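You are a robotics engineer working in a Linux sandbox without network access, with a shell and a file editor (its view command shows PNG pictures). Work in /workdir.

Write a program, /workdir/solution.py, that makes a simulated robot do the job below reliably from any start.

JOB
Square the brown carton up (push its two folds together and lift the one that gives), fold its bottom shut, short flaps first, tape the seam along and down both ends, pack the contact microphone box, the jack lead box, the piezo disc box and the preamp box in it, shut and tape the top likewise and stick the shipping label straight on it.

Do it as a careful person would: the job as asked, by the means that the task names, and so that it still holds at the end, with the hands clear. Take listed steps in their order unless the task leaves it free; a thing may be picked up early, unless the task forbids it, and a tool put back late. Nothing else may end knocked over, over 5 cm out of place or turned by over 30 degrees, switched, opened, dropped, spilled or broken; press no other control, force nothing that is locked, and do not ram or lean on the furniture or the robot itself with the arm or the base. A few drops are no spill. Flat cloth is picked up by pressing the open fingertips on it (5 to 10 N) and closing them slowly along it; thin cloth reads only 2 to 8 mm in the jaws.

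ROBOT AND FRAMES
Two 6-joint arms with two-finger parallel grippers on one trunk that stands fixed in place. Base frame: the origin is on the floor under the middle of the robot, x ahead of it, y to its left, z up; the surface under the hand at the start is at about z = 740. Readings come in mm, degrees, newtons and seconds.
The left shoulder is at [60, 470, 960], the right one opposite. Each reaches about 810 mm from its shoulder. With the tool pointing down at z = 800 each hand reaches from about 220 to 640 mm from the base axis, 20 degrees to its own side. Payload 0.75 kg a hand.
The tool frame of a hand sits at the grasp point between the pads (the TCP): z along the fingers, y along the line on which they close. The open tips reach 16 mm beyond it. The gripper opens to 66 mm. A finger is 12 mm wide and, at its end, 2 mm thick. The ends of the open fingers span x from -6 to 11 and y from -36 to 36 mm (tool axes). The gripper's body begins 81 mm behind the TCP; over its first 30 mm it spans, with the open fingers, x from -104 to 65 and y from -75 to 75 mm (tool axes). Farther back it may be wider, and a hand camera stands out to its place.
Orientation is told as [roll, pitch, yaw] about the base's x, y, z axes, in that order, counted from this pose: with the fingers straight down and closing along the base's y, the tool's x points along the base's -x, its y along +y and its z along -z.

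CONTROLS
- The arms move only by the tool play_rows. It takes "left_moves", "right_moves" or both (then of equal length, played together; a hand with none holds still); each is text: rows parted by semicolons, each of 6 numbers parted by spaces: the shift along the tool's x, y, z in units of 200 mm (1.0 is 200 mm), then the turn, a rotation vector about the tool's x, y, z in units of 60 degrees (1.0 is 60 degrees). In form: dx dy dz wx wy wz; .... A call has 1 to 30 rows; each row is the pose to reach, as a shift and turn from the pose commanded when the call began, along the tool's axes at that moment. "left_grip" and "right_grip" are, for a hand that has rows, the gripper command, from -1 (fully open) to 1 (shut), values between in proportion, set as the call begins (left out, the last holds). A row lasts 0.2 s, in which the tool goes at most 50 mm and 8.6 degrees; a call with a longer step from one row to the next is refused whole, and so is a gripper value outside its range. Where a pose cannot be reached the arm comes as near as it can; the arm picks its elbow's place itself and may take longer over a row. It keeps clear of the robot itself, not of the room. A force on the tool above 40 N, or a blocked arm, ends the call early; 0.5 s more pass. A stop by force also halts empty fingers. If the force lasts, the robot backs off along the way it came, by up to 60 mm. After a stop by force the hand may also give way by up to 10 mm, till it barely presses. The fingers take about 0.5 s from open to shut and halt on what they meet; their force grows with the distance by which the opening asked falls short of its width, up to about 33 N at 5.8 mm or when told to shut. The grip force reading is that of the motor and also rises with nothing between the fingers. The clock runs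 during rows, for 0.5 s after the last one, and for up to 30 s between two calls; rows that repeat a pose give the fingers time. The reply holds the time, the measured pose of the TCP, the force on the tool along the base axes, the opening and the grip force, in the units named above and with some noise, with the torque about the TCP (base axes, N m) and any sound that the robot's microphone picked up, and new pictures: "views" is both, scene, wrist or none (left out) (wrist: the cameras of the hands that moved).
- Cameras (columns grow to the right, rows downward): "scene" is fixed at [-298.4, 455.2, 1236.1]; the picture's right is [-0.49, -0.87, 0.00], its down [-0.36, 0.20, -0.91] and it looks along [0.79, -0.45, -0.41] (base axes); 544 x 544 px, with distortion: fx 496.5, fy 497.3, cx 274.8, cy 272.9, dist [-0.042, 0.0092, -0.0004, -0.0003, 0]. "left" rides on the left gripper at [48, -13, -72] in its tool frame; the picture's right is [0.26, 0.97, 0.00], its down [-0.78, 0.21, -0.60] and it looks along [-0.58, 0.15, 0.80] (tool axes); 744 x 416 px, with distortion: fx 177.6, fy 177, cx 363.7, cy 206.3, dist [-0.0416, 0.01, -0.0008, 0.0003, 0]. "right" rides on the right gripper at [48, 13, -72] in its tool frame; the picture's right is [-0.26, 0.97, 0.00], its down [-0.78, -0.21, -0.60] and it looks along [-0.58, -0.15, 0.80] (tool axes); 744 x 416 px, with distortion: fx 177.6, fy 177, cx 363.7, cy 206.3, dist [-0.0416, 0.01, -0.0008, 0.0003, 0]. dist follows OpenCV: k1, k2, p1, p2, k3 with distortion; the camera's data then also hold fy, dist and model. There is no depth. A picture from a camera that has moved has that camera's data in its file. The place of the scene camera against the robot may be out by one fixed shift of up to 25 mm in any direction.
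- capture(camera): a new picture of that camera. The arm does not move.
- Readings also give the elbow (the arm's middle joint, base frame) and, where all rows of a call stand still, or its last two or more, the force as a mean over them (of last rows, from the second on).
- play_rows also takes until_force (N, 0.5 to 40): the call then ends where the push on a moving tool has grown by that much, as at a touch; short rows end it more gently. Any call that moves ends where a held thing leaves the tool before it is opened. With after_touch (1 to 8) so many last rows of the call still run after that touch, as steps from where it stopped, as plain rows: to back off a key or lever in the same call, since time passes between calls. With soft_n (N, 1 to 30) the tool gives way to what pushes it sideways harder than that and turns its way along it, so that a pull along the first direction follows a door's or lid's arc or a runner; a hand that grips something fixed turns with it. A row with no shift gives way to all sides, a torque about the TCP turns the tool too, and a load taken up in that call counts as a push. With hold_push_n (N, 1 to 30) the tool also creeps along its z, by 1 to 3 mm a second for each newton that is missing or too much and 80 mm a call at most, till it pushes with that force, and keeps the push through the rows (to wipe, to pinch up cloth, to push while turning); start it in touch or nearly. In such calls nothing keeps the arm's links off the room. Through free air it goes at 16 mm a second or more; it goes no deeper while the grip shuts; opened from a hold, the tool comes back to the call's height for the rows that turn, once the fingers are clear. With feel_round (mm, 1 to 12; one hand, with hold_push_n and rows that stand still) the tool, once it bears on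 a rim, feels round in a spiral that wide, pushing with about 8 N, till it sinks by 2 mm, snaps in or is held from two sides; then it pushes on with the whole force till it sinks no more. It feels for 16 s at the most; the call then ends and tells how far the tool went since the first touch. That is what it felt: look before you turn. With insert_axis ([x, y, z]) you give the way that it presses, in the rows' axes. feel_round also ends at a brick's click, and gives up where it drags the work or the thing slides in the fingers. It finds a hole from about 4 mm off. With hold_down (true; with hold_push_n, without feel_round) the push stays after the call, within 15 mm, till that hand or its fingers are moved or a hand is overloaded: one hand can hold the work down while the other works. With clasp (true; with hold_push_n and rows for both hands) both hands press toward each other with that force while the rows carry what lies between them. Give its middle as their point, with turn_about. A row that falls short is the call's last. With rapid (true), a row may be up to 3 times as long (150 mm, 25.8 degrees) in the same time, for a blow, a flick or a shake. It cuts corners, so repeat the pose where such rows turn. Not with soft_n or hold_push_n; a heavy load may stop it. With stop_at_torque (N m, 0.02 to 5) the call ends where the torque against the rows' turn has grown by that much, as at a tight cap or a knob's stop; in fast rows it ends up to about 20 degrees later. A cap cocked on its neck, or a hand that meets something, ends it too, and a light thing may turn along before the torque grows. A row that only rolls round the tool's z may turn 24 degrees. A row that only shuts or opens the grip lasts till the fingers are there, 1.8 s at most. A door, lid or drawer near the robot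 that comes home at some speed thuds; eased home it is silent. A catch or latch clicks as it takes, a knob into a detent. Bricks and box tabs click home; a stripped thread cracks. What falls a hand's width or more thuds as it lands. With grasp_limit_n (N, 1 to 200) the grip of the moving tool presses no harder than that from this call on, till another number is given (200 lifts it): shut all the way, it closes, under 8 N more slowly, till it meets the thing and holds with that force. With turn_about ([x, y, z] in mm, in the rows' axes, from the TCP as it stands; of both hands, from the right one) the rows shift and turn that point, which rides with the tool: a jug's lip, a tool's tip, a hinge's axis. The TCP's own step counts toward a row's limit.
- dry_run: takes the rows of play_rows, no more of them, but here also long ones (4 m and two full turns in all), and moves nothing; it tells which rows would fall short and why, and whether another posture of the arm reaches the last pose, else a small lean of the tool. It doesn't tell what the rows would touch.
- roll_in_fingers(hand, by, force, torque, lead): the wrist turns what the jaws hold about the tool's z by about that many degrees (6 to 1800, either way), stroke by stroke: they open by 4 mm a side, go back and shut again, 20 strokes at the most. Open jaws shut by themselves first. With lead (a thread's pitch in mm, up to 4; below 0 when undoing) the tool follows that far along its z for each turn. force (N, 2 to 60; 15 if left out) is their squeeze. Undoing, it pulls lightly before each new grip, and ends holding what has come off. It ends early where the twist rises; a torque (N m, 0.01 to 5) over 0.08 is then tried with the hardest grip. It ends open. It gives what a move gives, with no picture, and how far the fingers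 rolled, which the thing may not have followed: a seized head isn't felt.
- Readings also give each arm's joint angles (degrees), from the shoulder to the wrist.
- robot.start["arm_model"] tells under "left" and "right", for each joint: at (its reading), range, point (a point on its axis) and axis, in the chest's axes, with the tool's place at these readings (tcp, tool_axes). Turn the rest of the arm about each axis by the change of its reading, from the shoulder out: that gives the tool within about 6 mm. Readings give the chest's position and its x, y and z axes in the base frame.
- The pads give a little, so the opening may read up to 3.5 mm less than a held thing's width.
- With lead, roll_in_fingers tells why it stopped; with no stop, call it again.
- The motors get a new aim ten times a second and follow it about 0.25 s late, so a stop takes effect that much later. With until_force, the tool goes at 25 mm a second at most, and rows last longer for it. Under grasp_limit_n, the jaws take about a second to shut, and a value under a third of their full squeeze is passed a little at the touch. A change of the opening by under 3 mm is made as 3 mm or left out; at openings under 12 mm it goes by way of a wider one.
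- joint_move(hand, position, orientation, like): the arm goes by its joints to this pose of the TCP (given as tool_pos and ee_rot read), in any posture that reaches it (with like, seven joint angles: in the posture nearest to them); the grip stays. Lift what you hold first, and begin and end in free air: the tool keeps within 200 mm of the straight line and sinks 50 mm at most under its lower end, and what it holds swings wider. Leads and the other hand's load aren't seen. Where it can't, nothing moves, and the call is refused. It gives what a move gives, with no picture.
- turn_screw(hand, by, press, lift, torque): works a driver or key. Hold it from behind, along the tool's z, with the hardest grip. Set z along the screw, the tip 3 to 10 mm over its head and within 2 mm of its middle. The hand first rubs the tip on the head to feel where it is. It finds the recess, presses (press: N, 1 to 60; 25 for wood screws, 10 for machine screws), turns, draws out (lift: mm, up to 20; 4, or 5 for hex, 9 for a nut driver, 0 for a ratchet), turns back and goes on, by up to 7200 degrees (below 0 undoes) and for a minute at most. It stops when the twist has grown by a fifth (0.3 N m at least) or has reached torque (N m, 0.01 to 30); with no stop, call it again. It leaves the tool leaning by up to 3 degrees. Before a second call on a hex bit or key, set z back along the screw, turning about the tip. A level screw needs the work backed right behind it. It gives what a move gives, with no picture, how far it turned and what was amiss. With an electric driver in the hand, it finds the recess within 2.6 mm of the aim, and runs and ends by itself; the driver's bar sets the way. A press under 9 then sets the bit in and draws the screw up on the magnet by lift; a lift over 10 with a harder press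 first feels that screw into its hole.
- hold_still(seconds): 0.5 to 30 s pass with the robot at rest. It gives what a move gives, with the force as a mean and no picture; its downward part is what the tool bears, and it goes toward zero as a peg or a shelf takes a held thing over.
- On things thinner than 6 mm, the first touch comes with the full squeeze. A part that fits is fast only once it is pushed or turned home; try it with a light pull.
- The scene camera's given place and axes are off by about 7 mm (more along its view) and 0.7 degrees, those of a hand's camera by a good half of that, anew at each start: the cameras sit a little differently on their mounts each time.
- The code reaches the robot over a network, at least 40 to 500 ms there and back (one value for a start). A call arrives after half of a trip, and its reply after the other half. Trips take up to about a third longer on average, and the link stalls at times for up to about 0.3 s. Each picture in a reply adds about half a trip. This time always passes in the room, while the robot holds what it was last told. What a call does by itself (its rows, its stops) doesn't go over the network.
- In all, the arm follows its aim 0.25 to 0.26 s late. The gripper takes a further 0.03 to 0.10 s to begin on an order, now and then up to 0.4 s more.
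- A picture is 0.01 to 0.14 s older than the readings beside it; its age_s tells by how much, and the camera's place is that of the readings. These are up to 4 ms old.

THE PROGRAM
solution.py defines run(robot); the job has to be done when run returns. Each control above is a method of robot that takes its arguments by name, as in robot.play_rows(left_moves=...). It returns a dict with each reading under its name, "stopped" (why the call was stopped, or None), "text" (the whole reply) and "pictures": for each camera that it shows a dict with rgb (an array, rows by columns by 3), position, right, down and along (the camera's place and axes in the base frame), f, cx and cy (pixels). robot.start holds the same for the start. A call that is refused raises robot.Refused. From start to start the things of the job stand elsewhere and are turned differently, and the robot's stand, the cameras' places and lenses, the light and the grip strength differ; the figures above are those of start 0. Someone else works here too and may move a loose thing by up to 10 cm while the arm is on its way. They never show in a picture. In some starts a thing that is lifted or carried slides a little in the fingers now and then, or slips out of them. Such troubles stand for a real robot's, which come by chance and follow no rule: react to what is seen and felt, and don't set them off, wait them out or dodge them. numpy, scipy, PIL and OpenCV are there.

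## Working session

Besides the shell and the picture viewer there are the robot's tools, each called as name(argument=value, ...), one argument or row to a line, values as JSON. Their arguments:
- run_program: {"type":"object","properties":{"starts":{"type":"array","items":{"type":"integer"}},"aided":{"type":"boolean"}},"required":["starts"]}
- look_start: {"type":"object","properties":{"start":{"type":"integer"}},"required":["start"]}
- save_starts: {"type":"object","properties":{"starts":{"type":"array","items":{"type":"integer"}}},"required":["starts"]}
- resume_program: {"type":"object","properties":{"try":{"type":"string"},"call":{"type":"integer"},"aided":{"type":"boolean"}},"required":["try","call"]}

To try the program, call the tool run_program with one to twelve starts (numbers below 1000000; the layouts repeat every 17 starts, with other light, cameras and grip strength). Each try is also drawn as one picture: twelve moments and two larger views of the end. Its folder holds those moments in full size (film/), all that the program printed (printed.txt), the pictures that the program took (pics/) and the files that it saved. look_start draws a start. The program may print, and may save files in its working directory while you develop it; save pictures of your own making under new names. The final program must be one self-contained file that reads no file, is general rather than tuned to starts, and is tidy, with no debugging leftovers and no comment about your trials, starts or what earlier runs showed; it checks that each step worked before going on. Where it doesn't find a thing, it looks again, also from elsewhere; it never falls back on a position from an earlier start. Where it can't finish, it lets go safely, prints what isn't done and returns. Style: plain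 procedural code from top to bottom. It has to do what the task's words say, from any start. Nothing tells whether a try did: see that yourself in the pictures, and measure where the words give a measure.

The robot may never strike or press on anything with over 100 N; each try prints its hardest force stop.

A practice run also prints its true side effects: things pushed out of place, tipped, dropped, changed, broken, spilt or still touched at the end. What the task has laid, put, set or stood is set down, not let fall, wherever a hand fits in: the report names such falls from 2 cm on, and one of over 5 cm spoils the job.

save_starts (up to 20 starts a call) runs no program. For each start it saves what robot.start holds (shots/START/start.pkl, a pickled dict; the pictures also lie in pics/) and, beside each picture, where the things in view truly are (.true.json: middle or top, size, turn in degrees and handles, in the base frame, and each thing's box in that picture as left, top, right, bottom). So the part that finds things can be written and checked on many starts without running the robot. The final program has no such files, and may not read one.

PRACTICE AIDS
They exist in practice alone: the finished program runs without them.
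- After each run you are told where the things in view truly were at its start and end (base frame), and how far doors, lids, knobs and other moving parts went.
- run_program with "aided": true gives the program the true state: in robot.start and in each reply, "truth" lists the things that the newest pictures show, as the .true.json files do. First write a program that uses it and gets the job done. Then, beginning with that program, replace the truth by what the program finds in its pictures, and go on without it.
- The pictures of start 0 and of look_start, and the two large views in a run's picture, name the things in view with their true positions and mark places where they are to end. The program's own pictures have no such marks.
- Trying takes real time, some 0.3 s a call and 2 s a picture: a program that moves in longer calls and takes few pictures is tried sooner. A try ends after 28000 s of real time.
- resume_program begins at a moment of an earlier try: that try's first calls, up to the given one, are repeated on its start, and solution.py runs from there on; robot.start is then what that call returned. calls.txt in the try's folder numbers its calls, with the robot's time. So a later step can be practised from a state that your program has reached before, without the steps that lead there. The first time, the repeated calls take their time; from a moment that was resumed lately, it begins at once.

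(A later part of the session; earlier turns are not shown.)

```bash
cd /workdir && cat src/5see.py src/6find.py
```

```text
# ---------------------------------------------------------------- seeing

HUES = {"carton": [(36, 16, 0.16)], "gun": [(0, 13, 0.3), (29, 10, 0.58)], "contact microphone box": [(148, 28, 0.2)],
        "jack lead box": [(212, 22, 0.27)], "piezo disc box": [(53, 11, 0.42)], "preamp box": [(357, 16, 0.2)]}
OPPONENTS = V((0.12, 0.2, 0.06), (1, -1, 0), (0.5, 0.5, -1))


def ramp(x, low, high):
    return np.clip((x - low) / (high - low), 0, 1)


def likeness(name, rgb):
    """From 0 to 1, how much each pixel of a picture has the thing's colour."""
    hue, saturation, value = np.moveaxis(cv2.cvtColor(rgb.astype(np.float32), cv2.COLOR_RGB2HSV), -1, 0)
    if name == "label":
        return ramp(value, 130, 200) * ramp(saturation, 0.25, 0.13)
    saturation = saturation * (1 + ramp(value, 225, 250))
    return ramp(value, 12, 35) * np.max([ramp(np.abs(wrap(hue - middle)), 1.4 * width, 0.8 * width)
                                         * ramp(saturation, 0.7 * least, 1.3 * least) for middle, width, least in HUES[name]], axis=0)


def eye(view):
    """The calibrated place and axes of the camera that took a view."""
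    c = view["camera"]
    p, R = fk(c, view["arms"][c][0] + S["offset"][c]) if c in HANDS else (ZERO, np.eye(3))
    place, axes = S["seat"][c]
    return p + R @ (place + S["mount"][c][:3]), R @ axes @ spin(S["mount"][c][3:])


def project(view, points):
    p, R = eye(view)
    local = (points - p) @ R
    x, y = np.moveaxis(np.clip(local[..., :2] / np.maximum(local[..., 2:], 1e-3), -3, 3), -1, 0)
    (k1, k2, p1, p2, k3), r2, K = view["dist"], x * x + y * y, view["lens"]
    gain = 1 + r2 * (k1 + r2 * (k2 + r2 * k3))
    return np.stack([K[0, 2] + K[0, 0] * (x * gain + 2 * p1 * x * y + p2 * (r2 + 2 * x * x)),
                     K[1, 2] + K[1, 1] * (y * gain + 2 * p2 * x * y + p1 * (r2 + 2 * y * y))], axis=-1)


def rays(view, pixels):
    flat = cv2.undistortPoints(pixels.reshape(-1, 1, 2).astype(float), view["lens"], view["dist"])[:, 0]
    ways = np.c_[flat, np.ones(len(flat))] @ eye(view)[1].T
    return ways / np.linalg.norm(ways, axis=1)[:, None]


def sample(image, pixels, outside=0):
    return cv2.remap(image, pixels.astype(np.float32), None, cv2.INTER_LINEAR, borderValue=outside)


def cast(origin, ways, solids):
    """How far each ray goes before it meets one of the solids."""
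    normals, offsets, firsts = solids
    slope = ways @ normals.T + 1e-12
    t = (offsets - normals @ origin) / slope
    enter = np.maximum.reduceat(np.where(slope < 0, t, -1e9), firsts, axis=1)
    leave = np.minimum.reduceat(np.where(slope > 0, t, 1e9), firsts, axis=1)
    return np.where((enter < leave) & (enter > 0), enter, 1e4).min(axis=1)


def mask(view):
    """Note how far each pixel of a view sees before the robot is in the way; gives the pixels that see the table."""
    size = view["rgb"].shape
    grid = np.mgrid[1.5:size[0]:4, 1.5:size[1]:4][::-1].transpose(1, 2, 0)
    origin, ways, body, parts = eye(view)[0], rays(view, grid), [], FIXTURES[1:]
    for h, (angles, width) in view["arms"].items():
        parts += finger_parts(fk(h, angles + S["offset"][h]), width)
        if h != view["camera"]:
            body += list(balls(h, angles + S["offset"][h], width)[2 * len(FINGER_BALLS):] - np.r_[origin, -5])
    body = np.array(body)
    along = ways @ body[:, :3].T
    meets = (along > 0) & (np.sum(body[:, :3] ** 2, axis=1) - along ** 2 < body[:, 3] ** 2)
    free = np.minimum(np.where(meets, along, 1e4).min(axis=1), cast(origin, ways, planes(parts)))
    view["free"] = cv2.resize(cv2.erode(free.reshape(grid.shape[:2]), np.ones((3, 3))), size[1::-1],
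                              interpolation=cv2.INTER_NEAREST).astype(np.float32)
    return grid.reshape(-1, 2)[cast(origin, ways, planes(FIXTURES[:1])) < free]


def snap(camera):
    """A picture, white-balanced on the grey mat, with what it takes to place its camera."""
    reply = S["robot"].capture(camera=camera)
    picture = reply["pictures"][camera]
    if camera not in S["seat"]:
        p, R = reading(camera) if camera in HANDS else (ZERO, np.eye(3))
        S["seat"][camera] = (R.T @ (picture["position"] - p),
                             R.T @ np.column_stack([picture["right"], picture["down"], picture["along"]]))
    view = dict(camera=camera, arms={h: (motors(h), opening(h)) for h in HANDS},
                rgb=np.array(picture["rgb"], np.float32), dist=np.array(picture.get("dist", np.zeros(5)), float),
                lens=V((picture["f"], 0, picture["cx"]), (0, picture.get("fy", picture["f"]), picture["cy"]), (0, 0, 1)))
    columns, rows = mask(view).astype(int).T
    colours = view["rgb"][rows, columns]
    grey = colours[(np.ptp(colours, axis=1) < 0.27 * colours.max(axis=1)) & (colours.max(axis=1) < 240)
                   & (colours.min(axis=1) > 70) & (colours[:, 2] > 0.87 * colours[:, 0])]
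    S["cast"].setdefault(camera, [np.ones((1, 3))]).append(grey / grey.mean(axis=1, keepdims=True))
    view["rgb"] /= np.median(np.vstack(S["cast"][camera][:12]), axis=0)
    keep_shot(camera, reply)  #dbg
    return view


def contour(name, view, alone=False):
    """The edge points of a thing that a view shows as the border of a coloured face.

    Gives their numbers, their pixels, the way out of the face, and whether the thing ends there.
    """
    parts, origin = parts_of(name, WORLD[name]), eye(view)[0]
    points = edge_points(parts)
    ways = np.vstack([shape["ways"] @ R.T for shape, p, R in parts])
    normals = np.vstack([shape["normals"][shape["faces"]] @ R.T for shape, p, R in parts])
    distance = np.linalg.norm(points - origin, axis=1)
    sight = (points - origin) / distance[:, None]
    shown = (np.sum(normals * sight[:, None], axis=2) < 0) & np.vstack([shape["broad"][shape["faces"]] for shape, p, R in parts])
    pixels = project(view, points)
    if alone:
        clear = cast(origin, sight, planes(parts)) > distance - 3
    else:
        clear = np.minimum(cast(origin, sight, obstacles(props=False)), sample(view["free"], pixels[None])[0]) > distance - 3
    ids = np.flatnonzero((shown.sum(axis=1) == 1) & clear)
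    if not len(ids):
        return ids, pixels[ids], pixels[ids], clear[ids]
    pixels, outward = pixels[ids], normals[ids, shown[ids, 0].astype(int)]
    out = (project(view, points[ids] + ways[ids]) - pixels) @ V((0, 1), (-1, 0))
    out *= (np.sign(np.sum(out * (project(view, points[ids] + outward) - pixels), axis=1)) / (np.linalg.norm(out, axis=1) + 1e-9))[:, None]
    inside, outside = (cast(origin, rays(view, pixels + k * out), planes(parts)) < distance[ids] + 400 for k in (-3, 4))
    return ids[inside], pixels[inside], out[inside], ~outside[inside]


def edges_near(name, view, pixels, out, scale, span=10):
    """Across each contour point: where colour edges lie (in steps of `scale` pixels) and how well they suit."""
    across = np.arange(-span - 3, span + 4) * scale
    image = cv2.GaussianBlur(view["rgb"], (0, 0), 0.5 * scale)
    lines = pixels[:, None] + across[:, None] * out[:, None]
    beside = (out @ V((0, 1), (-1, 0)))[:, None] * 1.5 * scale
    colours = sum(sample(image, lines + k * beside) for k in (-1, 0, 1)) / 3
    like, shades = likeness(name, colours), colours @ OPPONENTS.T
    step = np.linalg.norm(shades[:, 2:] - shades[:, :-2], axis=2)
    before, here, after = step[:, 1:-3], step[:, 2:-2], step[:, 3:-1]
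    inside, outside = np.maximum(like[:, :-6], like[:, 1:-5]), np.minimum(like[:, 5:-1], like[:, 6:])
    seen = sample(view["free"], lines) > 150
    suit = (here > before) * (here >= after) * here / (here + 15) * inside * (1 - 0.65 * outside) * seen[:, :-6] * seen[:, 6:]
    return np.arange(-span, span + 1) + np.clip(0.5 * (after - before) / (2 * here - after - before + 1e-6), -0.5, 0.5), suit


def refine(names, views, unknowns, scales):
    """Fit unknowns, each (holder, key, spread), so that the things' edges lie on those in the views."""
    spreads, total = V(*[spread for holder, key, spread in unknowns]), np.zeros(len(unknowns))
    for scale in scales:
        seen = [(name, view, *contour(name, view)[:3]) for name in names for view in views]
        seen = [entry for entry in seen if len(entry[2])]
        if not seen:
            return

        def across():
            points = {name: edge_points(parts_of(name, WORLD[name])) for name in names}
            return np.concatenate([np.sum((project(view, points[name][ids]) - pixels) * out, axis=1)
                                   for name, view, ids, pixels, out in seen]) / scale

        slopes = []
        for holder, key, spread in unknowns:
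            holder[key] += 0.01 * spread
            slopes.append(across() / 0.01)
            holder[key] -= 0.01 * spread
        J, change = np.transpose(slopes), np.zeros(len(unknowns))
        places, suit = map(np.vstack, zip(*[edges_near(name, view, pixels, out, scale) for name, view, ids, pixels, out in seen]))
        for width in (4.5, 3.5, 2.6, 2, 1.5, 1.2, 1.2):
            weights = suit * np.exp(-0.5 * ((places - (J @ change)[:, None]) / width) ** 2)
            weights /= (weights.sum(axis=1, keepdims=True) + 0.25) * 2 * width ** 2
            change = np.linalg.solve((J.T * weights.sum(axis=1)) @ J + np.eye(len(unknowns)),
                                     J.T @ np.sum(weights * places, axis=1) - total)
        total += change
        for (holder, key, spread), amount in zip(unknowns, change * spreads):
            holder[key] += amount


def matches(name, views, scale=1):
    """For each point of a thing's visible outline, whether it lies on a suitable edge."""
    found = []
    for view in views:
        ids, pixels, out, ends = contour(name, view)
        if ends.any():
            found += list(edges_near(name, view, pixels[ends], out[ends], scale, 2)[1].max(axis=1) > 0.15)
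    return np.array(found)


def support(name, views):
    found = matches(name, views)
    return found.sum() / (len(found) + 6)


def try_angles(flap, views):
    """Set a flap of the carton to the angle that suits the views, if that is clearly better than its present one."""
    c, scores = WORLD["carton"], {}
    for angle in (c[flap], *range(-70, 100, 8)):
        c[flap] = angle
        scores.setdefault(angle, np.sum(matches("carton", views, 2) - 0.7) + (0 if scores else 4))
    c[flap] = max(scores, key=scores.get)


def search(name, views, radius, turns):
    """The places (x, y, phi) round a thing's present one where its outline best parts its colour from the rest."""
    thing, step = WORLD[name], max(radius / 22, 5)
    shifts = np.mgrid[-radius:radius + 1:step, -radius:radius + 1:step, 0:1].reshape(3, -1).T
    maps = [cv2.GaussianBlur(np.where(view["free"] > 300, likeness(name, view["rgb"]), 0).astype(np.float32), (0, 0), 1.5)
            for view in views]
    first, found = thing["phi"], []
    for turn in turns:
        thing["phi"] = first + turn
        points, score = edge_points(parts_of(name, thing)), np.zeros(len(shifts))
        for view, like in zip(views, maps):
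            origin = eye(view)[0]
            ids, pixels, out, ends = contour(name, view, alone=True)
            if ends.any():
                pick = np.flatnonzero(ends)[::1 + ends.sum() // 60]
                moved = points[ids[pick]] + shifts[:, None]
                margin = out[pick] * (1.4 * step * view["lens"][0, 0] / np.linalg.norm(moved - origin, axis=2))[..., None]
                pixels = project(view, moved)
                seen = sample(view["free"], pixels + margin) > 300
                score += np.mean(seen * (sample(like, pixels - margin) - sample(like, pixels + margin)), axis=1)
        found += [(score[i], V(thing["x"], thing["y"], thing["phi"]) + shifts[i]) for i in np.argsort(-score)[:30]]
    thing["phi"], best = first, []
    for score, place in sorted(found, key=lambda entry: -entry[0]):
        if all(norm(place - other_place) > 25 for other_place in best):
            best.append(place)
    return best[:3]


# ---------------------------------------------------------------- finding things

LOOSE = dict(x=8, y=8, z=4, phi=10, roll=7, pitch=7)
FLAT = dict(x=8, y=8, z=1.5, phi=6)
LYING = dict(x=8, y=8, phi=4, theta=6)
UPRIGHT = dict(x=8, y=8, z=1, phi=5, theta=5, upper0=8, upper1=8, upper2=8, upper3=8)
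SHUT = dict(x=4, y=4, phi=2, sway=4)
CALIBRATION_VIEWS = ((280, 0, 70, 0), (250, -50, 55, -40), (270, 55, 60, 70), (300, 25, 42, -80), (250, -30, 50, 110),
                     (270, 70, 50, 0), (280, -60, 60, 40), (210, 0, 62, -110), (330, 10, 38, 25))
COVERS = {"gun": V((80, 25, 0, 58), (140, -15, 0, 36), (180, -28, 0, 32), (-45, 0, 0, 20), (-92, 0, 0, 20)),
          "label": V((-30, 0, 0, 42), (30, 0, 0, 42))}
OTHER_VIEWS = ((300, 0, 70), (290, -60, 55), (290, 60, 55))


def middle_of(name):
    return np.mean([p for shape, p, R in parts_of(name, WORLD[name])], axis=0)


def unknowns_of(name, spreads):
    return [(WORLD[name], key, spread) for key, spread in spreads.items()]


def locate(name, views, spreads, radius=130):
    """Update a thing's pose from the views: near its last place, else within the radius. Tells whether it showed."""
    thing, last = WORLD[name], dict(WORLD[name])

    def attempt(x, y, phi):
        thing.update(last, x=x, y=y, phi=phi)
        refine([name], views, unknowns_of(name, spreads), (5, 3, 2, 1, 1)["base" not in thing:])
        flaps = {key: thing[key] for key in spreads if key.startswith("upper")}
        for flap in flaps:
            try_angles(flap, views)
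        if any(thing[flap] != flaps[flap] for flap in flaps):
            refine([name], views, unknowns_of(name, spreads), (3, 2, 1, 1))
        return support(name, views), dict(thing)

    tries = [attempt(last["x"], last["y"], last["phi"])]
    if tries[0][0] < 0.75 and radius:
        thing.update(last)
        turns = range(-90, 90, 15) if name in BOXES else range(-40, 41, 8)
        tries += [attempt(*place) for place in search(name, views, radius, turns)]
    share, best = max(tries, key=lambda entry: entry[0])
    thing.update(best)  #dbg
    report(name, views, share, len(tries))  #dbg
    thing.update(best if share > 0.55 else last)
    return share > 0.55


def find(name, spreads, hands=HANDS):
    """Go and look at a thing, from other sides too if it does not show."""
    views = []
    for standpoint in OTHER_VIEWS:
        turn_to({h: (middle_of(name) + 30 * SIDE[h] * EY * (len(hands) - 1), *standpoint) for h in hands})
        views = views[-3:] + [snap(camera) for camera in (*hands, "scene")]
        if locate(name, views, spreads, 130 if len(views) <= 3 else 250):
            return WORLD[name]
    raise Failed("the %s is not to be seen" % name)


def carry(h, name, grasp):
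    """Note that a hand holds a thing, at the pose `grasp` in the tool's frame."""
    (p, R), cover = grasp, COVERS.get(name, V((0, 0, 0, 48)))
    S["grasp"][h], S["held"][h] = grasp, np.c_[p + cover[:, :3] @ R.T, cover[:, 3]]
    if name == "gun":
        S["load"][h], S["contact"][h] = (3.5, p + R @ V(70, 16, 0)), p + R @ ROLLER


def empty(h):
    S["held"][h], S["load"][h], S["contact"][h] = np.zeros((0, 4)), (0.0, ZERO), 16 * EZ


def bring(h, pose):
    """The tool pose that brings what the hand holds to a pose."""
    p, R = S["grasp"][h]
    return pose[0] - pose[1] @ R.T @ p, pose[1] @ R.T


def look_in_hand(h, name, spreads, cameras):
    """Measure how a thing sits in the hand. Tells whether it showed."""
    (p, R), (place, axes) = where(h), S["grasp"][h]
    WORLD[name] = dict(base=(p + R @ place, R @ axes), x=0, y=0, z=0, phi=0, roll=0, pitch=0)
    empty(h)
    shown = locate(name, [snap(camera) for camera in cameras], spreads, 0)
    place, axes = pose_of(WORLD.pop(name))
    carry(h, name, (R.T @ (place - p), R.T @ axes))
    return shown


def calibrate():
    """Find the flat carton, and from many looks at it the joints' offsets and the cameras' mounts."""
    S["props"] = [(block(600, 1400, 160), V(500, 0, TABLE), np.eye(3))]
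    WORLD["carton"] = dict(x=450, y=0, z=0, phi=90, theta=2, tilt=0, lower=0, sway=0, upper0=0, upper1=0, upper2=0, upper3=0)
    swing({h: parked(h) for h in HANDS}, {h: 66 for h in HANDS})
    unknowns = unknowns_of("carton", dict(x=15, y=15, phi=5))
    unknowns += [(S["offset"][h], i, spread) for h in HANDS for i, spread in enumerate((1, 0.5, 0.5, 3, 2, 3))]
    unknowns += [(S["mount"][c], i, spread) for c in S["mount"]
                 for i, spread in enumerate(np.repeat((4, 0.3) if c in HANDS else (12, 0.7), 3))]
    for attempt in range(3):
        views = [snap("scene")]
        if not locate("carton", views, dict(x=15, y=15, phi=5), 220):
            find("carton", dict(x=15, y=15, phi=5))
        target = middle_of("carton")
        S["props"][1:] = [(LEAFLET, level(target, TABLE), np.eye(3))]
        for i in range(len(CALIBRATION_VIEWS)):
            turn_to({h: (target + 70 * SIDE[h] * EY, *CALIBRATION_VIEWS[i - 3 * (h == "left")]) for h in HANDS[::(-1) ** i]})
            views += [snap(h) for h in HANDS]
        for scales in ((6, 4, 3, 2), (1, 1, 1)):
            refine(["carton"], views, unknowns, scales)
            for view in views:
                mask(view)
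        for h in HANDS:
            resync(h)
        if np.percentile([support("carton", [view]) for view in views], 15) > 0.6:
            return
        for values in (*S["offset"].values(), *S["mount"].values()):
            values[:] = 0
    raise Failed("the cameras do not agree on the carton")


def survey():
    """Find the boxes on the carton's left, and the tape gun and the label on its right."""
    target, views = middle_of("carton"), []
    for standpoint in OTHER_VIEWS:
        turn_to({"left": (target + 330 * EY, *standpoint), "right": (target - 360 * EY + 30 * EZ, *standpoint)})
        views += [snap(h) for h in HANDS]
    views.append(snap("scene"))
    S["props"] = S["props"][1:]
    guesses = [(name, 310, TABLE + 6 + size[2] / 2, LOOSE) for name, size in BOXES.items()]
    for name, aside, z, spreads in guesses + [("gun", -290, TABLE + 29, FLAT), ("label", -430, TABLE + 75, FLAT)]:
        WORLD[name] = dict(x=target[0], y=target[1] + aside, z=z, phi=0, roll=0, pitch=0)
        if not locate(name, views, spreads, 230):
            find(name, spreads, HANDS[aside < 0:][:1])
    label = WORLD["label"]
    S["props"].append((block(118, 120, 148), level(middle_of("label"), TABLE) + 26 * heading(label["phi"]), about_z(label["phi"])))
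```

```bash
cd /workdir && cat src/7carton.py src/8tape.py
```

```text
# ---------------------------------------------------------------- squaring and folding the carton

BENCH = (385.0, -25.0)


def glide(poses, keys, n=6, pushes=None, **options):
    """Move the hands through poses(*key) along the keys; pushes(*key) gives the forces wanted at each key."""
    paths = [poses(*key) for key in between(keys, n)]
    forces = [pushes(*key) for key in between(keys, n)] if pushes else None
    return play({h: [entry[h] for entry in paths] for h in paths[0]}, push=forces, **options)


def withdraw(hands, by):
    """Let go of any push and move the hands away."""
    for h in hands:
        resync(h)
    go({h: shifted(aim(h), by) for h in hands}, 15)


def paths_of(poses, keys):
    return {h: [poses(*key)[h] for key in keys] for h in poses(*keys[0])}


def headroom(paths, width, *but):
    """How far the hands, without their fingers, keep from the room and the things along the paths; -99 if out of reach."""
    plans, solids = {h: trace(h, path) for h, path in paths.items()}, planes(FIXTURES + things_about(*but))
    if not all(plans.values()):
        return -99
    return min(gaps(balls(h, q, width)[2 * len(FINGER_BALLS):], solids).min() for h, plan in plans.items() for q in plan)


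def things_about(*but):
    return S["props"] + [part for name in WORLD if name not in but for part in parts_of(name, WORLD[name])]


def spread_tube(force):
    """Push the two folds together, lift the right one and, if it gives, swing it well up so that the tube stays open."""
    c = WORLD["carton"]
    u, w, flat = heading(c["phi"]), heading(c["phi"] - 90), c["theta"]
    corner = V(c["x"], c["y"], TABLE) - (LONG - SHORT * cosd(flat)) / 2 * u
    edges = {"left": V(-1.5, 0, 16), "right": V(-5.5, 0, 4)}

    def poses(lane, theta, gap, lift, lean_left, lean_right, *forces):
        left = frame(-u * sind(lean_left) - EZ * cosd(lean_left), u)
        right = frame(u * sind(lean_right) - EZ * cosd(lean_right), -u)
        foot = corner + lane * w + lift * EZ
        return {"left": (foot + (LONG + gap) * u + 10 * sind(lean_left) * EZ - left @ edges["left"], left),
                "right": (foot - (SHORT * cosd(theta) + gap) * u + (7 + SHORT * sind(theta)) * EZ - right @ edges["right"], right)}

    def pushes(*key):
        return {"left": -key[-2] * u - key[-1] * EZ, "right": key[-2] * u}

    def room(lane):
        hands = poses(lane, flat, 5, 0, 25, -2)
        return min(distance_between(finger_parts(pose, 0), things_about("carton")) for pose in hands.values())

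    def span():
        return norm(np.subtract(*[where(h)[0] + where(h)[1] @ edges[h] for h in HANDS]))

    lane = max(range(-36, 37, 6), key=lambda lane: min(room(lane), 10) - abs(lane) / 20)
    log("lane %d room %.0f" % (lane, room(lane)))  #dbg
    down, push, lift, swing_up, back = ([(lane, *key) for key in keys] for keys in (
        [(flat, 5, 70, 25, -2, 0, 0), (flat, 5, 14, 25, -2, 0, 0)],
        [(flat, 5, 0, 25, -2, 0, 2), (flat, 0, 0, 25, -2, 4, 4), (flat, 0, 0, 25, -2, force, 5)],
        [(flat + 4, 0, 0, 25, -2, force, 5), (flat + 10, 0, 0, 25, -2, force, 5), (flat + 24, 0, 0, 25, -2, 0.6 * force, 4)],
        [(48, 0, 0, 27, 3, 5, 3), (66, 0, 0, 30, 8, 2, 2), (44, 0, 0, 27, 3, 0, 0), (22, 0, 0, 25, -2, 0, 0), (22, 6, 10, 25, -2, 0, 0)],
        [(flat, 0, 0, 25, -2, 5, 2), (flat, 3, 0, 25, -2, 0, 0)]))
    reach(paths_of(poses, down + push + lift + swing_up), {h: 0 for h in HANDS})
    glide(poses, down, 5)
    settle(HANDS)
    if glide(poses, down[-1:] + push, 4, pushes) and span() > LONG + SHORT - 8:
        before = span()
        show("pushed %.1f" % before)  #dbg
        if glide(poses, push[-1:] + lift, 5, pushes):
            show("lifted %.1f" % span())  #dbg
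            gave = 4 < before - span() < 30
            glide(poses, lift[-1:] + (swing_up if gave else back), 6, pushes)
            if gave:
                c.update(zip("xy", corner + (LONG - SHORT * cosd(20)) / 2 * u), theta=20)
    withdraw(HANDS, 70 * EZ)


def stand_up():
    """Pinch the upper layer's near flap and swing the tube upright about its far end."""
    c = WORLD["carton"]
    start, height = V(c["x"], c["y"], TABLE) + (DEEP / 2 + FLAP) * heading(c["phi"] - 90), 5 + SHORT * sind(c["theta"])
    end = V(BENCH[0] - 25, np.clip(c["y"], -62, BENCH[1]), TABLE)

    def poses(tilt, lift, back):
        share = (tilt / 90) ** 2
        R = about_z((c["phi"] - 90) * (1 - share))
        flap = R @ about_y(45 + tilt / 2)
        hinge = start + (end - start) * share + lift * EZ + R @ about_y(tilt) @ V(-DEEP - FLAP, 0, height)
        return {"right": (hinge - (FLAP - 8) * flap[:, 0] - back * R[:, 0], frame(flap @ heading(50), flap @ heading(-40)))}

    path = [(0, 10, 20), (0, -38, 20), (0, -38, 0), (0, 0, 0), (20, 6, 0), (45, 10, 0), (70, 14, 0), (90, 14, 0), (90, -2, 0)]
    log("room %.0f" % headroom(paths_of(poses, path), 62, "carton"))  #dbg
    swing({"left": parked("left"), "right": posture("right", paths_of(poses, path)["right"])}, {"right": 62})
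    if glide(poses, path[:3], 5):
        show("in")  #dbg
        glide(poses, path[2:4], 3, grips={"right": 0})
        stay(["right"])
        show("shut")  #dbg
        if opening("right") > 1 and glide(poses, path[3:], 6):
            show("stood")  #dbg
            c.update(x=end[0] + CARD + SHORT / 2 * sind(c["theta"]), y=end[1], z=TABLE + FLAP + DEEP / 2, phi=90, tilt=90)
    grip(["right"], 40)
    withdraw(["right"], -55 * aim("right")[1][:, 2])


def twist_square(beyond):
    """Hold both short flaps, turn them past square against the creases' spring, and back."""
    c = WORLD["carton"]

    def poses(x, y, phi, theta, lift):
        out = heading(phi + theta - 90)
        return {h: (V(x, y, c["z"] + DEEP / 2 + FLAP - 12 + lift) + SIDE[h] * (104 * heading(phi) + 1.5 * out),
                    frame(-EZ, heading(phi + theta))) for h in HANDS}

    now, (x, y) = (c["x"], c["y"], c["phi"], c["theta"]), BENCH
    keys = [(*now, 36), (*now, 22), (*now, 0), (*now, 10), (x, y, 90, (c["theta"] + 90) / 2, 10), (x, y, 92, 90, 10), (x, y, 95, beyond, 10),
            (x, y, 100, 88, 10), (x, y, 100, 88, -2), (x, y, 100, 88, 40)]
    reach(paths_of(poses, keys), {h: 32 for h in HANDS})
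    settle(HANDS)
    glide(poses, keys[:3], 4)
    grip(HANDS, 0)
    show("pinched")  #dbg
    if min(map(opening, HANDS)) > 1:
        glide(poses, keys[2:7], 8)
        show("twisted")  #dbg
        glide(poses, keys[6:9], 8)
        c.update(x=x, y=y, phi=100, theta=88)
    grip(HANDS, 40)
    go({h: shifted(aim(h), 40 * EZ) for h in HANDS}, 12)


def crease_short_flaps(place):
    """Fold both short flaps in and pinch their creases, so that they stay down; carry the carton to (x, y, phi) by them."""
    c = WORLD["carton"]

    def poses(x, y, phi, lift, left, right, radius, width, lean):
        hands = {}
        for h, angle in zip(HANDS, (left, right)):
            out = SIDE[h] * heading(phi)
            hinge = V(x, y, c["z"] + DEEP / 2 - 4 + lift) + LONG / 2 * out
            up, side = EZ * cosd(lean) + out * sind(lean), out * cosd(lean) - EZ * sind(lean)
            hands[h] = tip(on_flap(hinge, out, angle, radius, 4) + width / 2 * side, frame(-up, heading(phi + 90)))
        return hands

    now, rest = (c["x"], c["y"], c["phi"], 0), np.minimum(V(c["upper1"], c["upper3"]) - 12, 60)
    pinch, there = (156, 156, 33, 20, 22), (*place, 0)
    keys = [(*now, *rest, 100, 66, 25), (*now, *rest, 58, 66, 25), (*now, *(rest + 90) / 2, 52, 66, 25), (*now, 90, 90, 46, 66, 25),
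            (*now, 120, 120, 40, 66, 25), (*now, *pinch), (*now[:3], 6, *pinch), (*place, 6, *pinch), (*there, *pinch),
            (*there, 110, 110, 42, 66, 25), (*there, 60, 60, 55, 66, 25), (*there, 45, 45, 85, 66, 25)]
    log("room %.0f" % headroom(paths_of(poses, keys), 66, "carton"))  #dbg
    reach(paths_of(poses, keys), {h: 66 for h in HANDS})
    glide(poses, keys[:6], 5)
    grip(HANDS, pinch[3], 4)
    show("creased")  #dbg
    glide(poses, keys[5:9], 7)
    grip(HANDS, 66, 2)
    glide(poses, keys[8:], 4)
    c.update(zip(("x", "y", "phi"), place), upper1=95, upper3=95)


def on_flap(hinge, out, angle, radius, above):
    return hinge + radius * (EZ * cosd(angle) - out * sind(angle)) + above * (out * cosd(angle) + EZ * sind(angle))


def carton_top():
    """The middle of the carton's top, the way to its left end and the way to its back."""
    c = WORLD["carton"]
    return V(c["x"], c["y"], c["z"] + DEEP / 2), heading(c["phi"]), heading(c["phi"] - 90)


def shut_long_flaps():
    """Fold the front flap with the right hand and the back flap with the left, which then holds both down."""
    top, u, v = carton_top()
    right, left = frame(v * sind(42) - EZ * cosd(42), u), frame(-EZ * cosd(40) - u * sind(40), u)

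    def poses(back, back_radius, front, front_radius, *forces):
        hinge = top + (SHORT + CARD) / 2 * v
        behind = on_flap(hinge, v, back, back_radius, 2) if back > 0 else on_flap(hinge, v, back, FLAP, 2) + (back_radius - FLAP) * EZ
        return {"left": tip(behind + max(back, 0) / 3.6 * u - 33 * v + 3.5 * EZ, left),
                "right": tip(on_flap(top - (SHORT + CARD) / 2 * v, -v, front, front_radius, 4) - max(front, 0) / 5 * u
                             - 33 * (v * cosd(42) + EZ * sind(42)), right)}

    back, front = (min(WORLD["carton"][flap], 0) - 8 for flap in ("upper0", "upper2"))
    low, push = max(58 + back / 6, 48), min(-max(back, front) / 12, 3)
    keys = [(back, 110, front, 115, 0, 0, 0), (back, low, front, 62, 0, 0, 0), (back * 0.6, low, front * 0.6, 62, push, 0, 0),
            (0, (low + 58) / 2, 0, 62, push, 0, 0), (12, 58, 14, 63, 5.5, 0, 0),
            (12, 58, 28, 64, 5.5, 0, 2), (12, 58, 45, 60, 4.5, 0, 4), (10, 58, 68, 52, 2, 0, 5), (6, 58, 90, 45, 2, 0, 8),
            (14, 58, 90, 45, 5.5, 0, 8), (28, 60, 90, 45, 6, 2, 8), (45, 58, 90, 45, 4.5, 4, 8), (68, 52, 90, 45, 2.5, 7, 8),
            (90, 44, 90, 45, 0, 10, 8), (90, 44, 90, 45, 0, 16, 0)]
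    log("room %.0f" % headroom(paths_of(poses, keys), 66, "carton"))  #dbg
    reach(paths_of(poses, keys), {h: 66 for h in HANDS})
    settle(HANDS)
    for part in (keys[:4], keys[3:9], keys[8:]):
        glide(poses, part, 4 + 2 * (part[0] == keys[0]), lambda *key: {"left": -key[4] * v - key[5] * EZ, "right": key[4] * v - key[6] * EZ})
        show("long")  #dbg
    go({"right": shifted(aim("right"), 70 * (EZ - v))}, 15)
    WORLD["carton"].update(upper0=90, upper1=92, upper2=90, upper3=92)
    locate("carton", [snap(camera) for camera in (*HANDS, "scene")], dict(SHUT, upper0=3, upper2=3), 0)
    return min(WORLD["carton"]["upper0"], WORLD["carton"]["upper2"]) > 80


# ---------------------------------------------------------------- taping

GUN_IN_HAND = dict(x=5, y=1, z=3, phi=1.5, roll=1.5, pitch=4)
TAIL = 52


def take_gun():
    """Grip the gun's handle next to the roll and lift it. Gives the pose in which it lay."""
    p, R = rest = pose_of(find("gun", FLAT, ["right"]))
    grasp = (p - 2 * EZ, R @ frame(V(sind(32), 0, -cosd(32)), EX))
    reach({"right": [shifted(grasp, 65 * EZ), grasp, shifted(grasp, 200 * EZ)]}, {"right": 54})
    settle(["right"])
    go({"right": grasp}, 14)
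    grip(["right"], 0, 4)
    show("gun", ["right"])  #dbg
    hanging = frame(V(sind(36.5), 0, -cosd(36.5)), EX).T
    del WORLD["gun"]
    carry("right", "gun", (hanging @ V(0, 0, 2), hanging))
    go({"right": shifted(grasp, 120 * EZ)}, 12)
    return rest


def return_gun(rest):
    """Lay the gun down where it lay."""
    down = bring("right", rest)
    reach({"right": [shifted(down, 90 * EZ), down]})
    go({"right": shifted(down, 20 * EZ)}, 14)
    settle(["right"])
    go({"right": shifted(down, -2 * EZ)}, 5)
    show("gun down", ["right"])  #dbg
    empty("right")
    grip(["right"], 54)
    go({"right": shifted(down, 80 * EZ)}, 14)
    WORLD["gun"] = dict(zip("xyz", rest[0]), phi=bearing(rest[1][:, 0]), roll=0, pitch=0)


def tape_seam():
    """Roll the tape up the right end, along the seam and down the left end, and cut it there."""
    top, u, v = carton_top()
    wall, lid = LONG / 2 + CARD + 12, CARD / 2 + 12

    def poses(along, height, lean, *forces):
        top, u, v = carton_top()
        R = frame(-v, -EZ * cosd(lean) - u * sind(lean))
        return {"right": bring("right", (top + along * u + height * EZ - R @ ROLLER, R))}

    def roll(keys, normal=None, n=5):
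        for key in keys:
            glide(poses, [course[-1], key], n, lambda *key: {"right": key[3] * u - key[4] * EZ})
            course.append(key)
            if normal is not None:
                correct("right", normal)
            true_roller("%4.0f %3.0f %3.0f" % key[:3], *carton_top()[:2])  #dbg

    course = [(-wall - 35, 30, -25, 0, 0)]
    go({"right": shifted(aim("right"), 80 * EZ)})
    reach(paths_of(poses, course + [(-wall - 20, -TAIL, -40), (-wall, lid, -20), (0, lid, -12), (wall, lid, 45), (wall, -TAIL, 62), (wall, -TAIL, 30)]))
    settle(["right"])
    look_in_hand("right", "gun", GUN_IN_HAND, ("right", "scene"))
    log("grasp %s %s" % (S["grasp"]["right"][0].round(1), S["contact"]["right"].round(1)))  #dbg
    look_at_seam()
    S["heard"] = ""
    roll([(-wall - 22, -TAIL, -40, 0, 0)], ZERO, 9)
    roll([(-wall - 10, -TAIL, -40, 0, 0)], ZERO, 3)
    roll([(-wall, -TAIL, -40, 5, 0), (-wall, -30, -38, 5, -2), (-wall, -8, -28, 4, -2)], u)
    felt = touch_point("right")
    for more in range(0, 20, 2):
        roll([(-wall + 4 + 1.5 * more, lid - 5 + 0.5 * more, -21, 2, -1)], n=3 if more else 5)
        if (touch_point("right") - felt) @ u > 15:
            break
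    else:
        raise Failed("the tape gun does not get over the carton's edge")
    roll([(max(course[-1][0] + 8, -98), lid, -20, 1.5, 3)], n=3)
    roll([(-80, lid, -18, 1, 8), (-55, lid, -16, 1, 9), (-30, lid, -15, 1, 9)], EZ)
    hold_from_behind(top, u, v)
    look_at_seam()
    roll([(5, lid, -12, 1, 9), (40, lid, -5, 1, 10), (70, lid, 12, 1, 9)], EZ, 7)
    look_at_seam()
    roll([(92, lid, 28, 0, 6)], EZ, 7)
    roll([(wall - 12, lid - 1, 40, -1, 3), (wall - 2, lid - 10, 48, -2, 2)], n=4)
    roll([(wall, -12, 55, -3, 2), (wall, -32, 59, -4, 3), (wall, -TAIL, 59, -4, 2)], u)
    whole = "rip" in S["heard"] and "snap" not in S["heard"]
    S["heard"] = ""
    for lean in (50, 42, 35, 28):
        if "snap" not in S["heard"]:
            roll([(wall + max(40 - lean, 0) / 2.2, -TAIL, lean, -3, 0)], u, 4)
    roll([(wall + 30, -TAIL + 10, min(course[-1][2], 35), 0, 0), (wall + 30, lid + 25, 15, 0, 0)], ZERO, 7)
    withdraw(["left"], 50 * EZ + 40 * v)
    return whole and "snap" in S["heard"]


def look_at_seam():
    locate("carton", [snap("scene"), snap("left")], SHUT, 0)


def hold_from_behind(top, u, v):
    """Move the left hand from the seam to the back flap, where it keeps the carton from sliding."""
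    back = about_z(17) @ v
    side = tip(top + 15 * u + 56 * v + 4 * EZ, frame(-back * sind(52) - EZ * cosd(52), back))
    now = aim("left")
    S["push"]["left"] = ZERO
    go({"left": shifted(now, 20 * u + 25 * EZ)}, 8)
    go({"left": shifted(now, 60 * u + 50 * v + 45 * EZ)}, 18)
    go({"left": shifted(side, 25 * EZ + 10 * v)}, 18)
    path = line(aim("left"), side, evenly(4)) + [side] * 3
    play({"left": path}, push=[{"left": -force * EZ} for force in (0, 0, 0, 2, 7, 12, 14)])
    show("behind", ["left"])  #dbg
```

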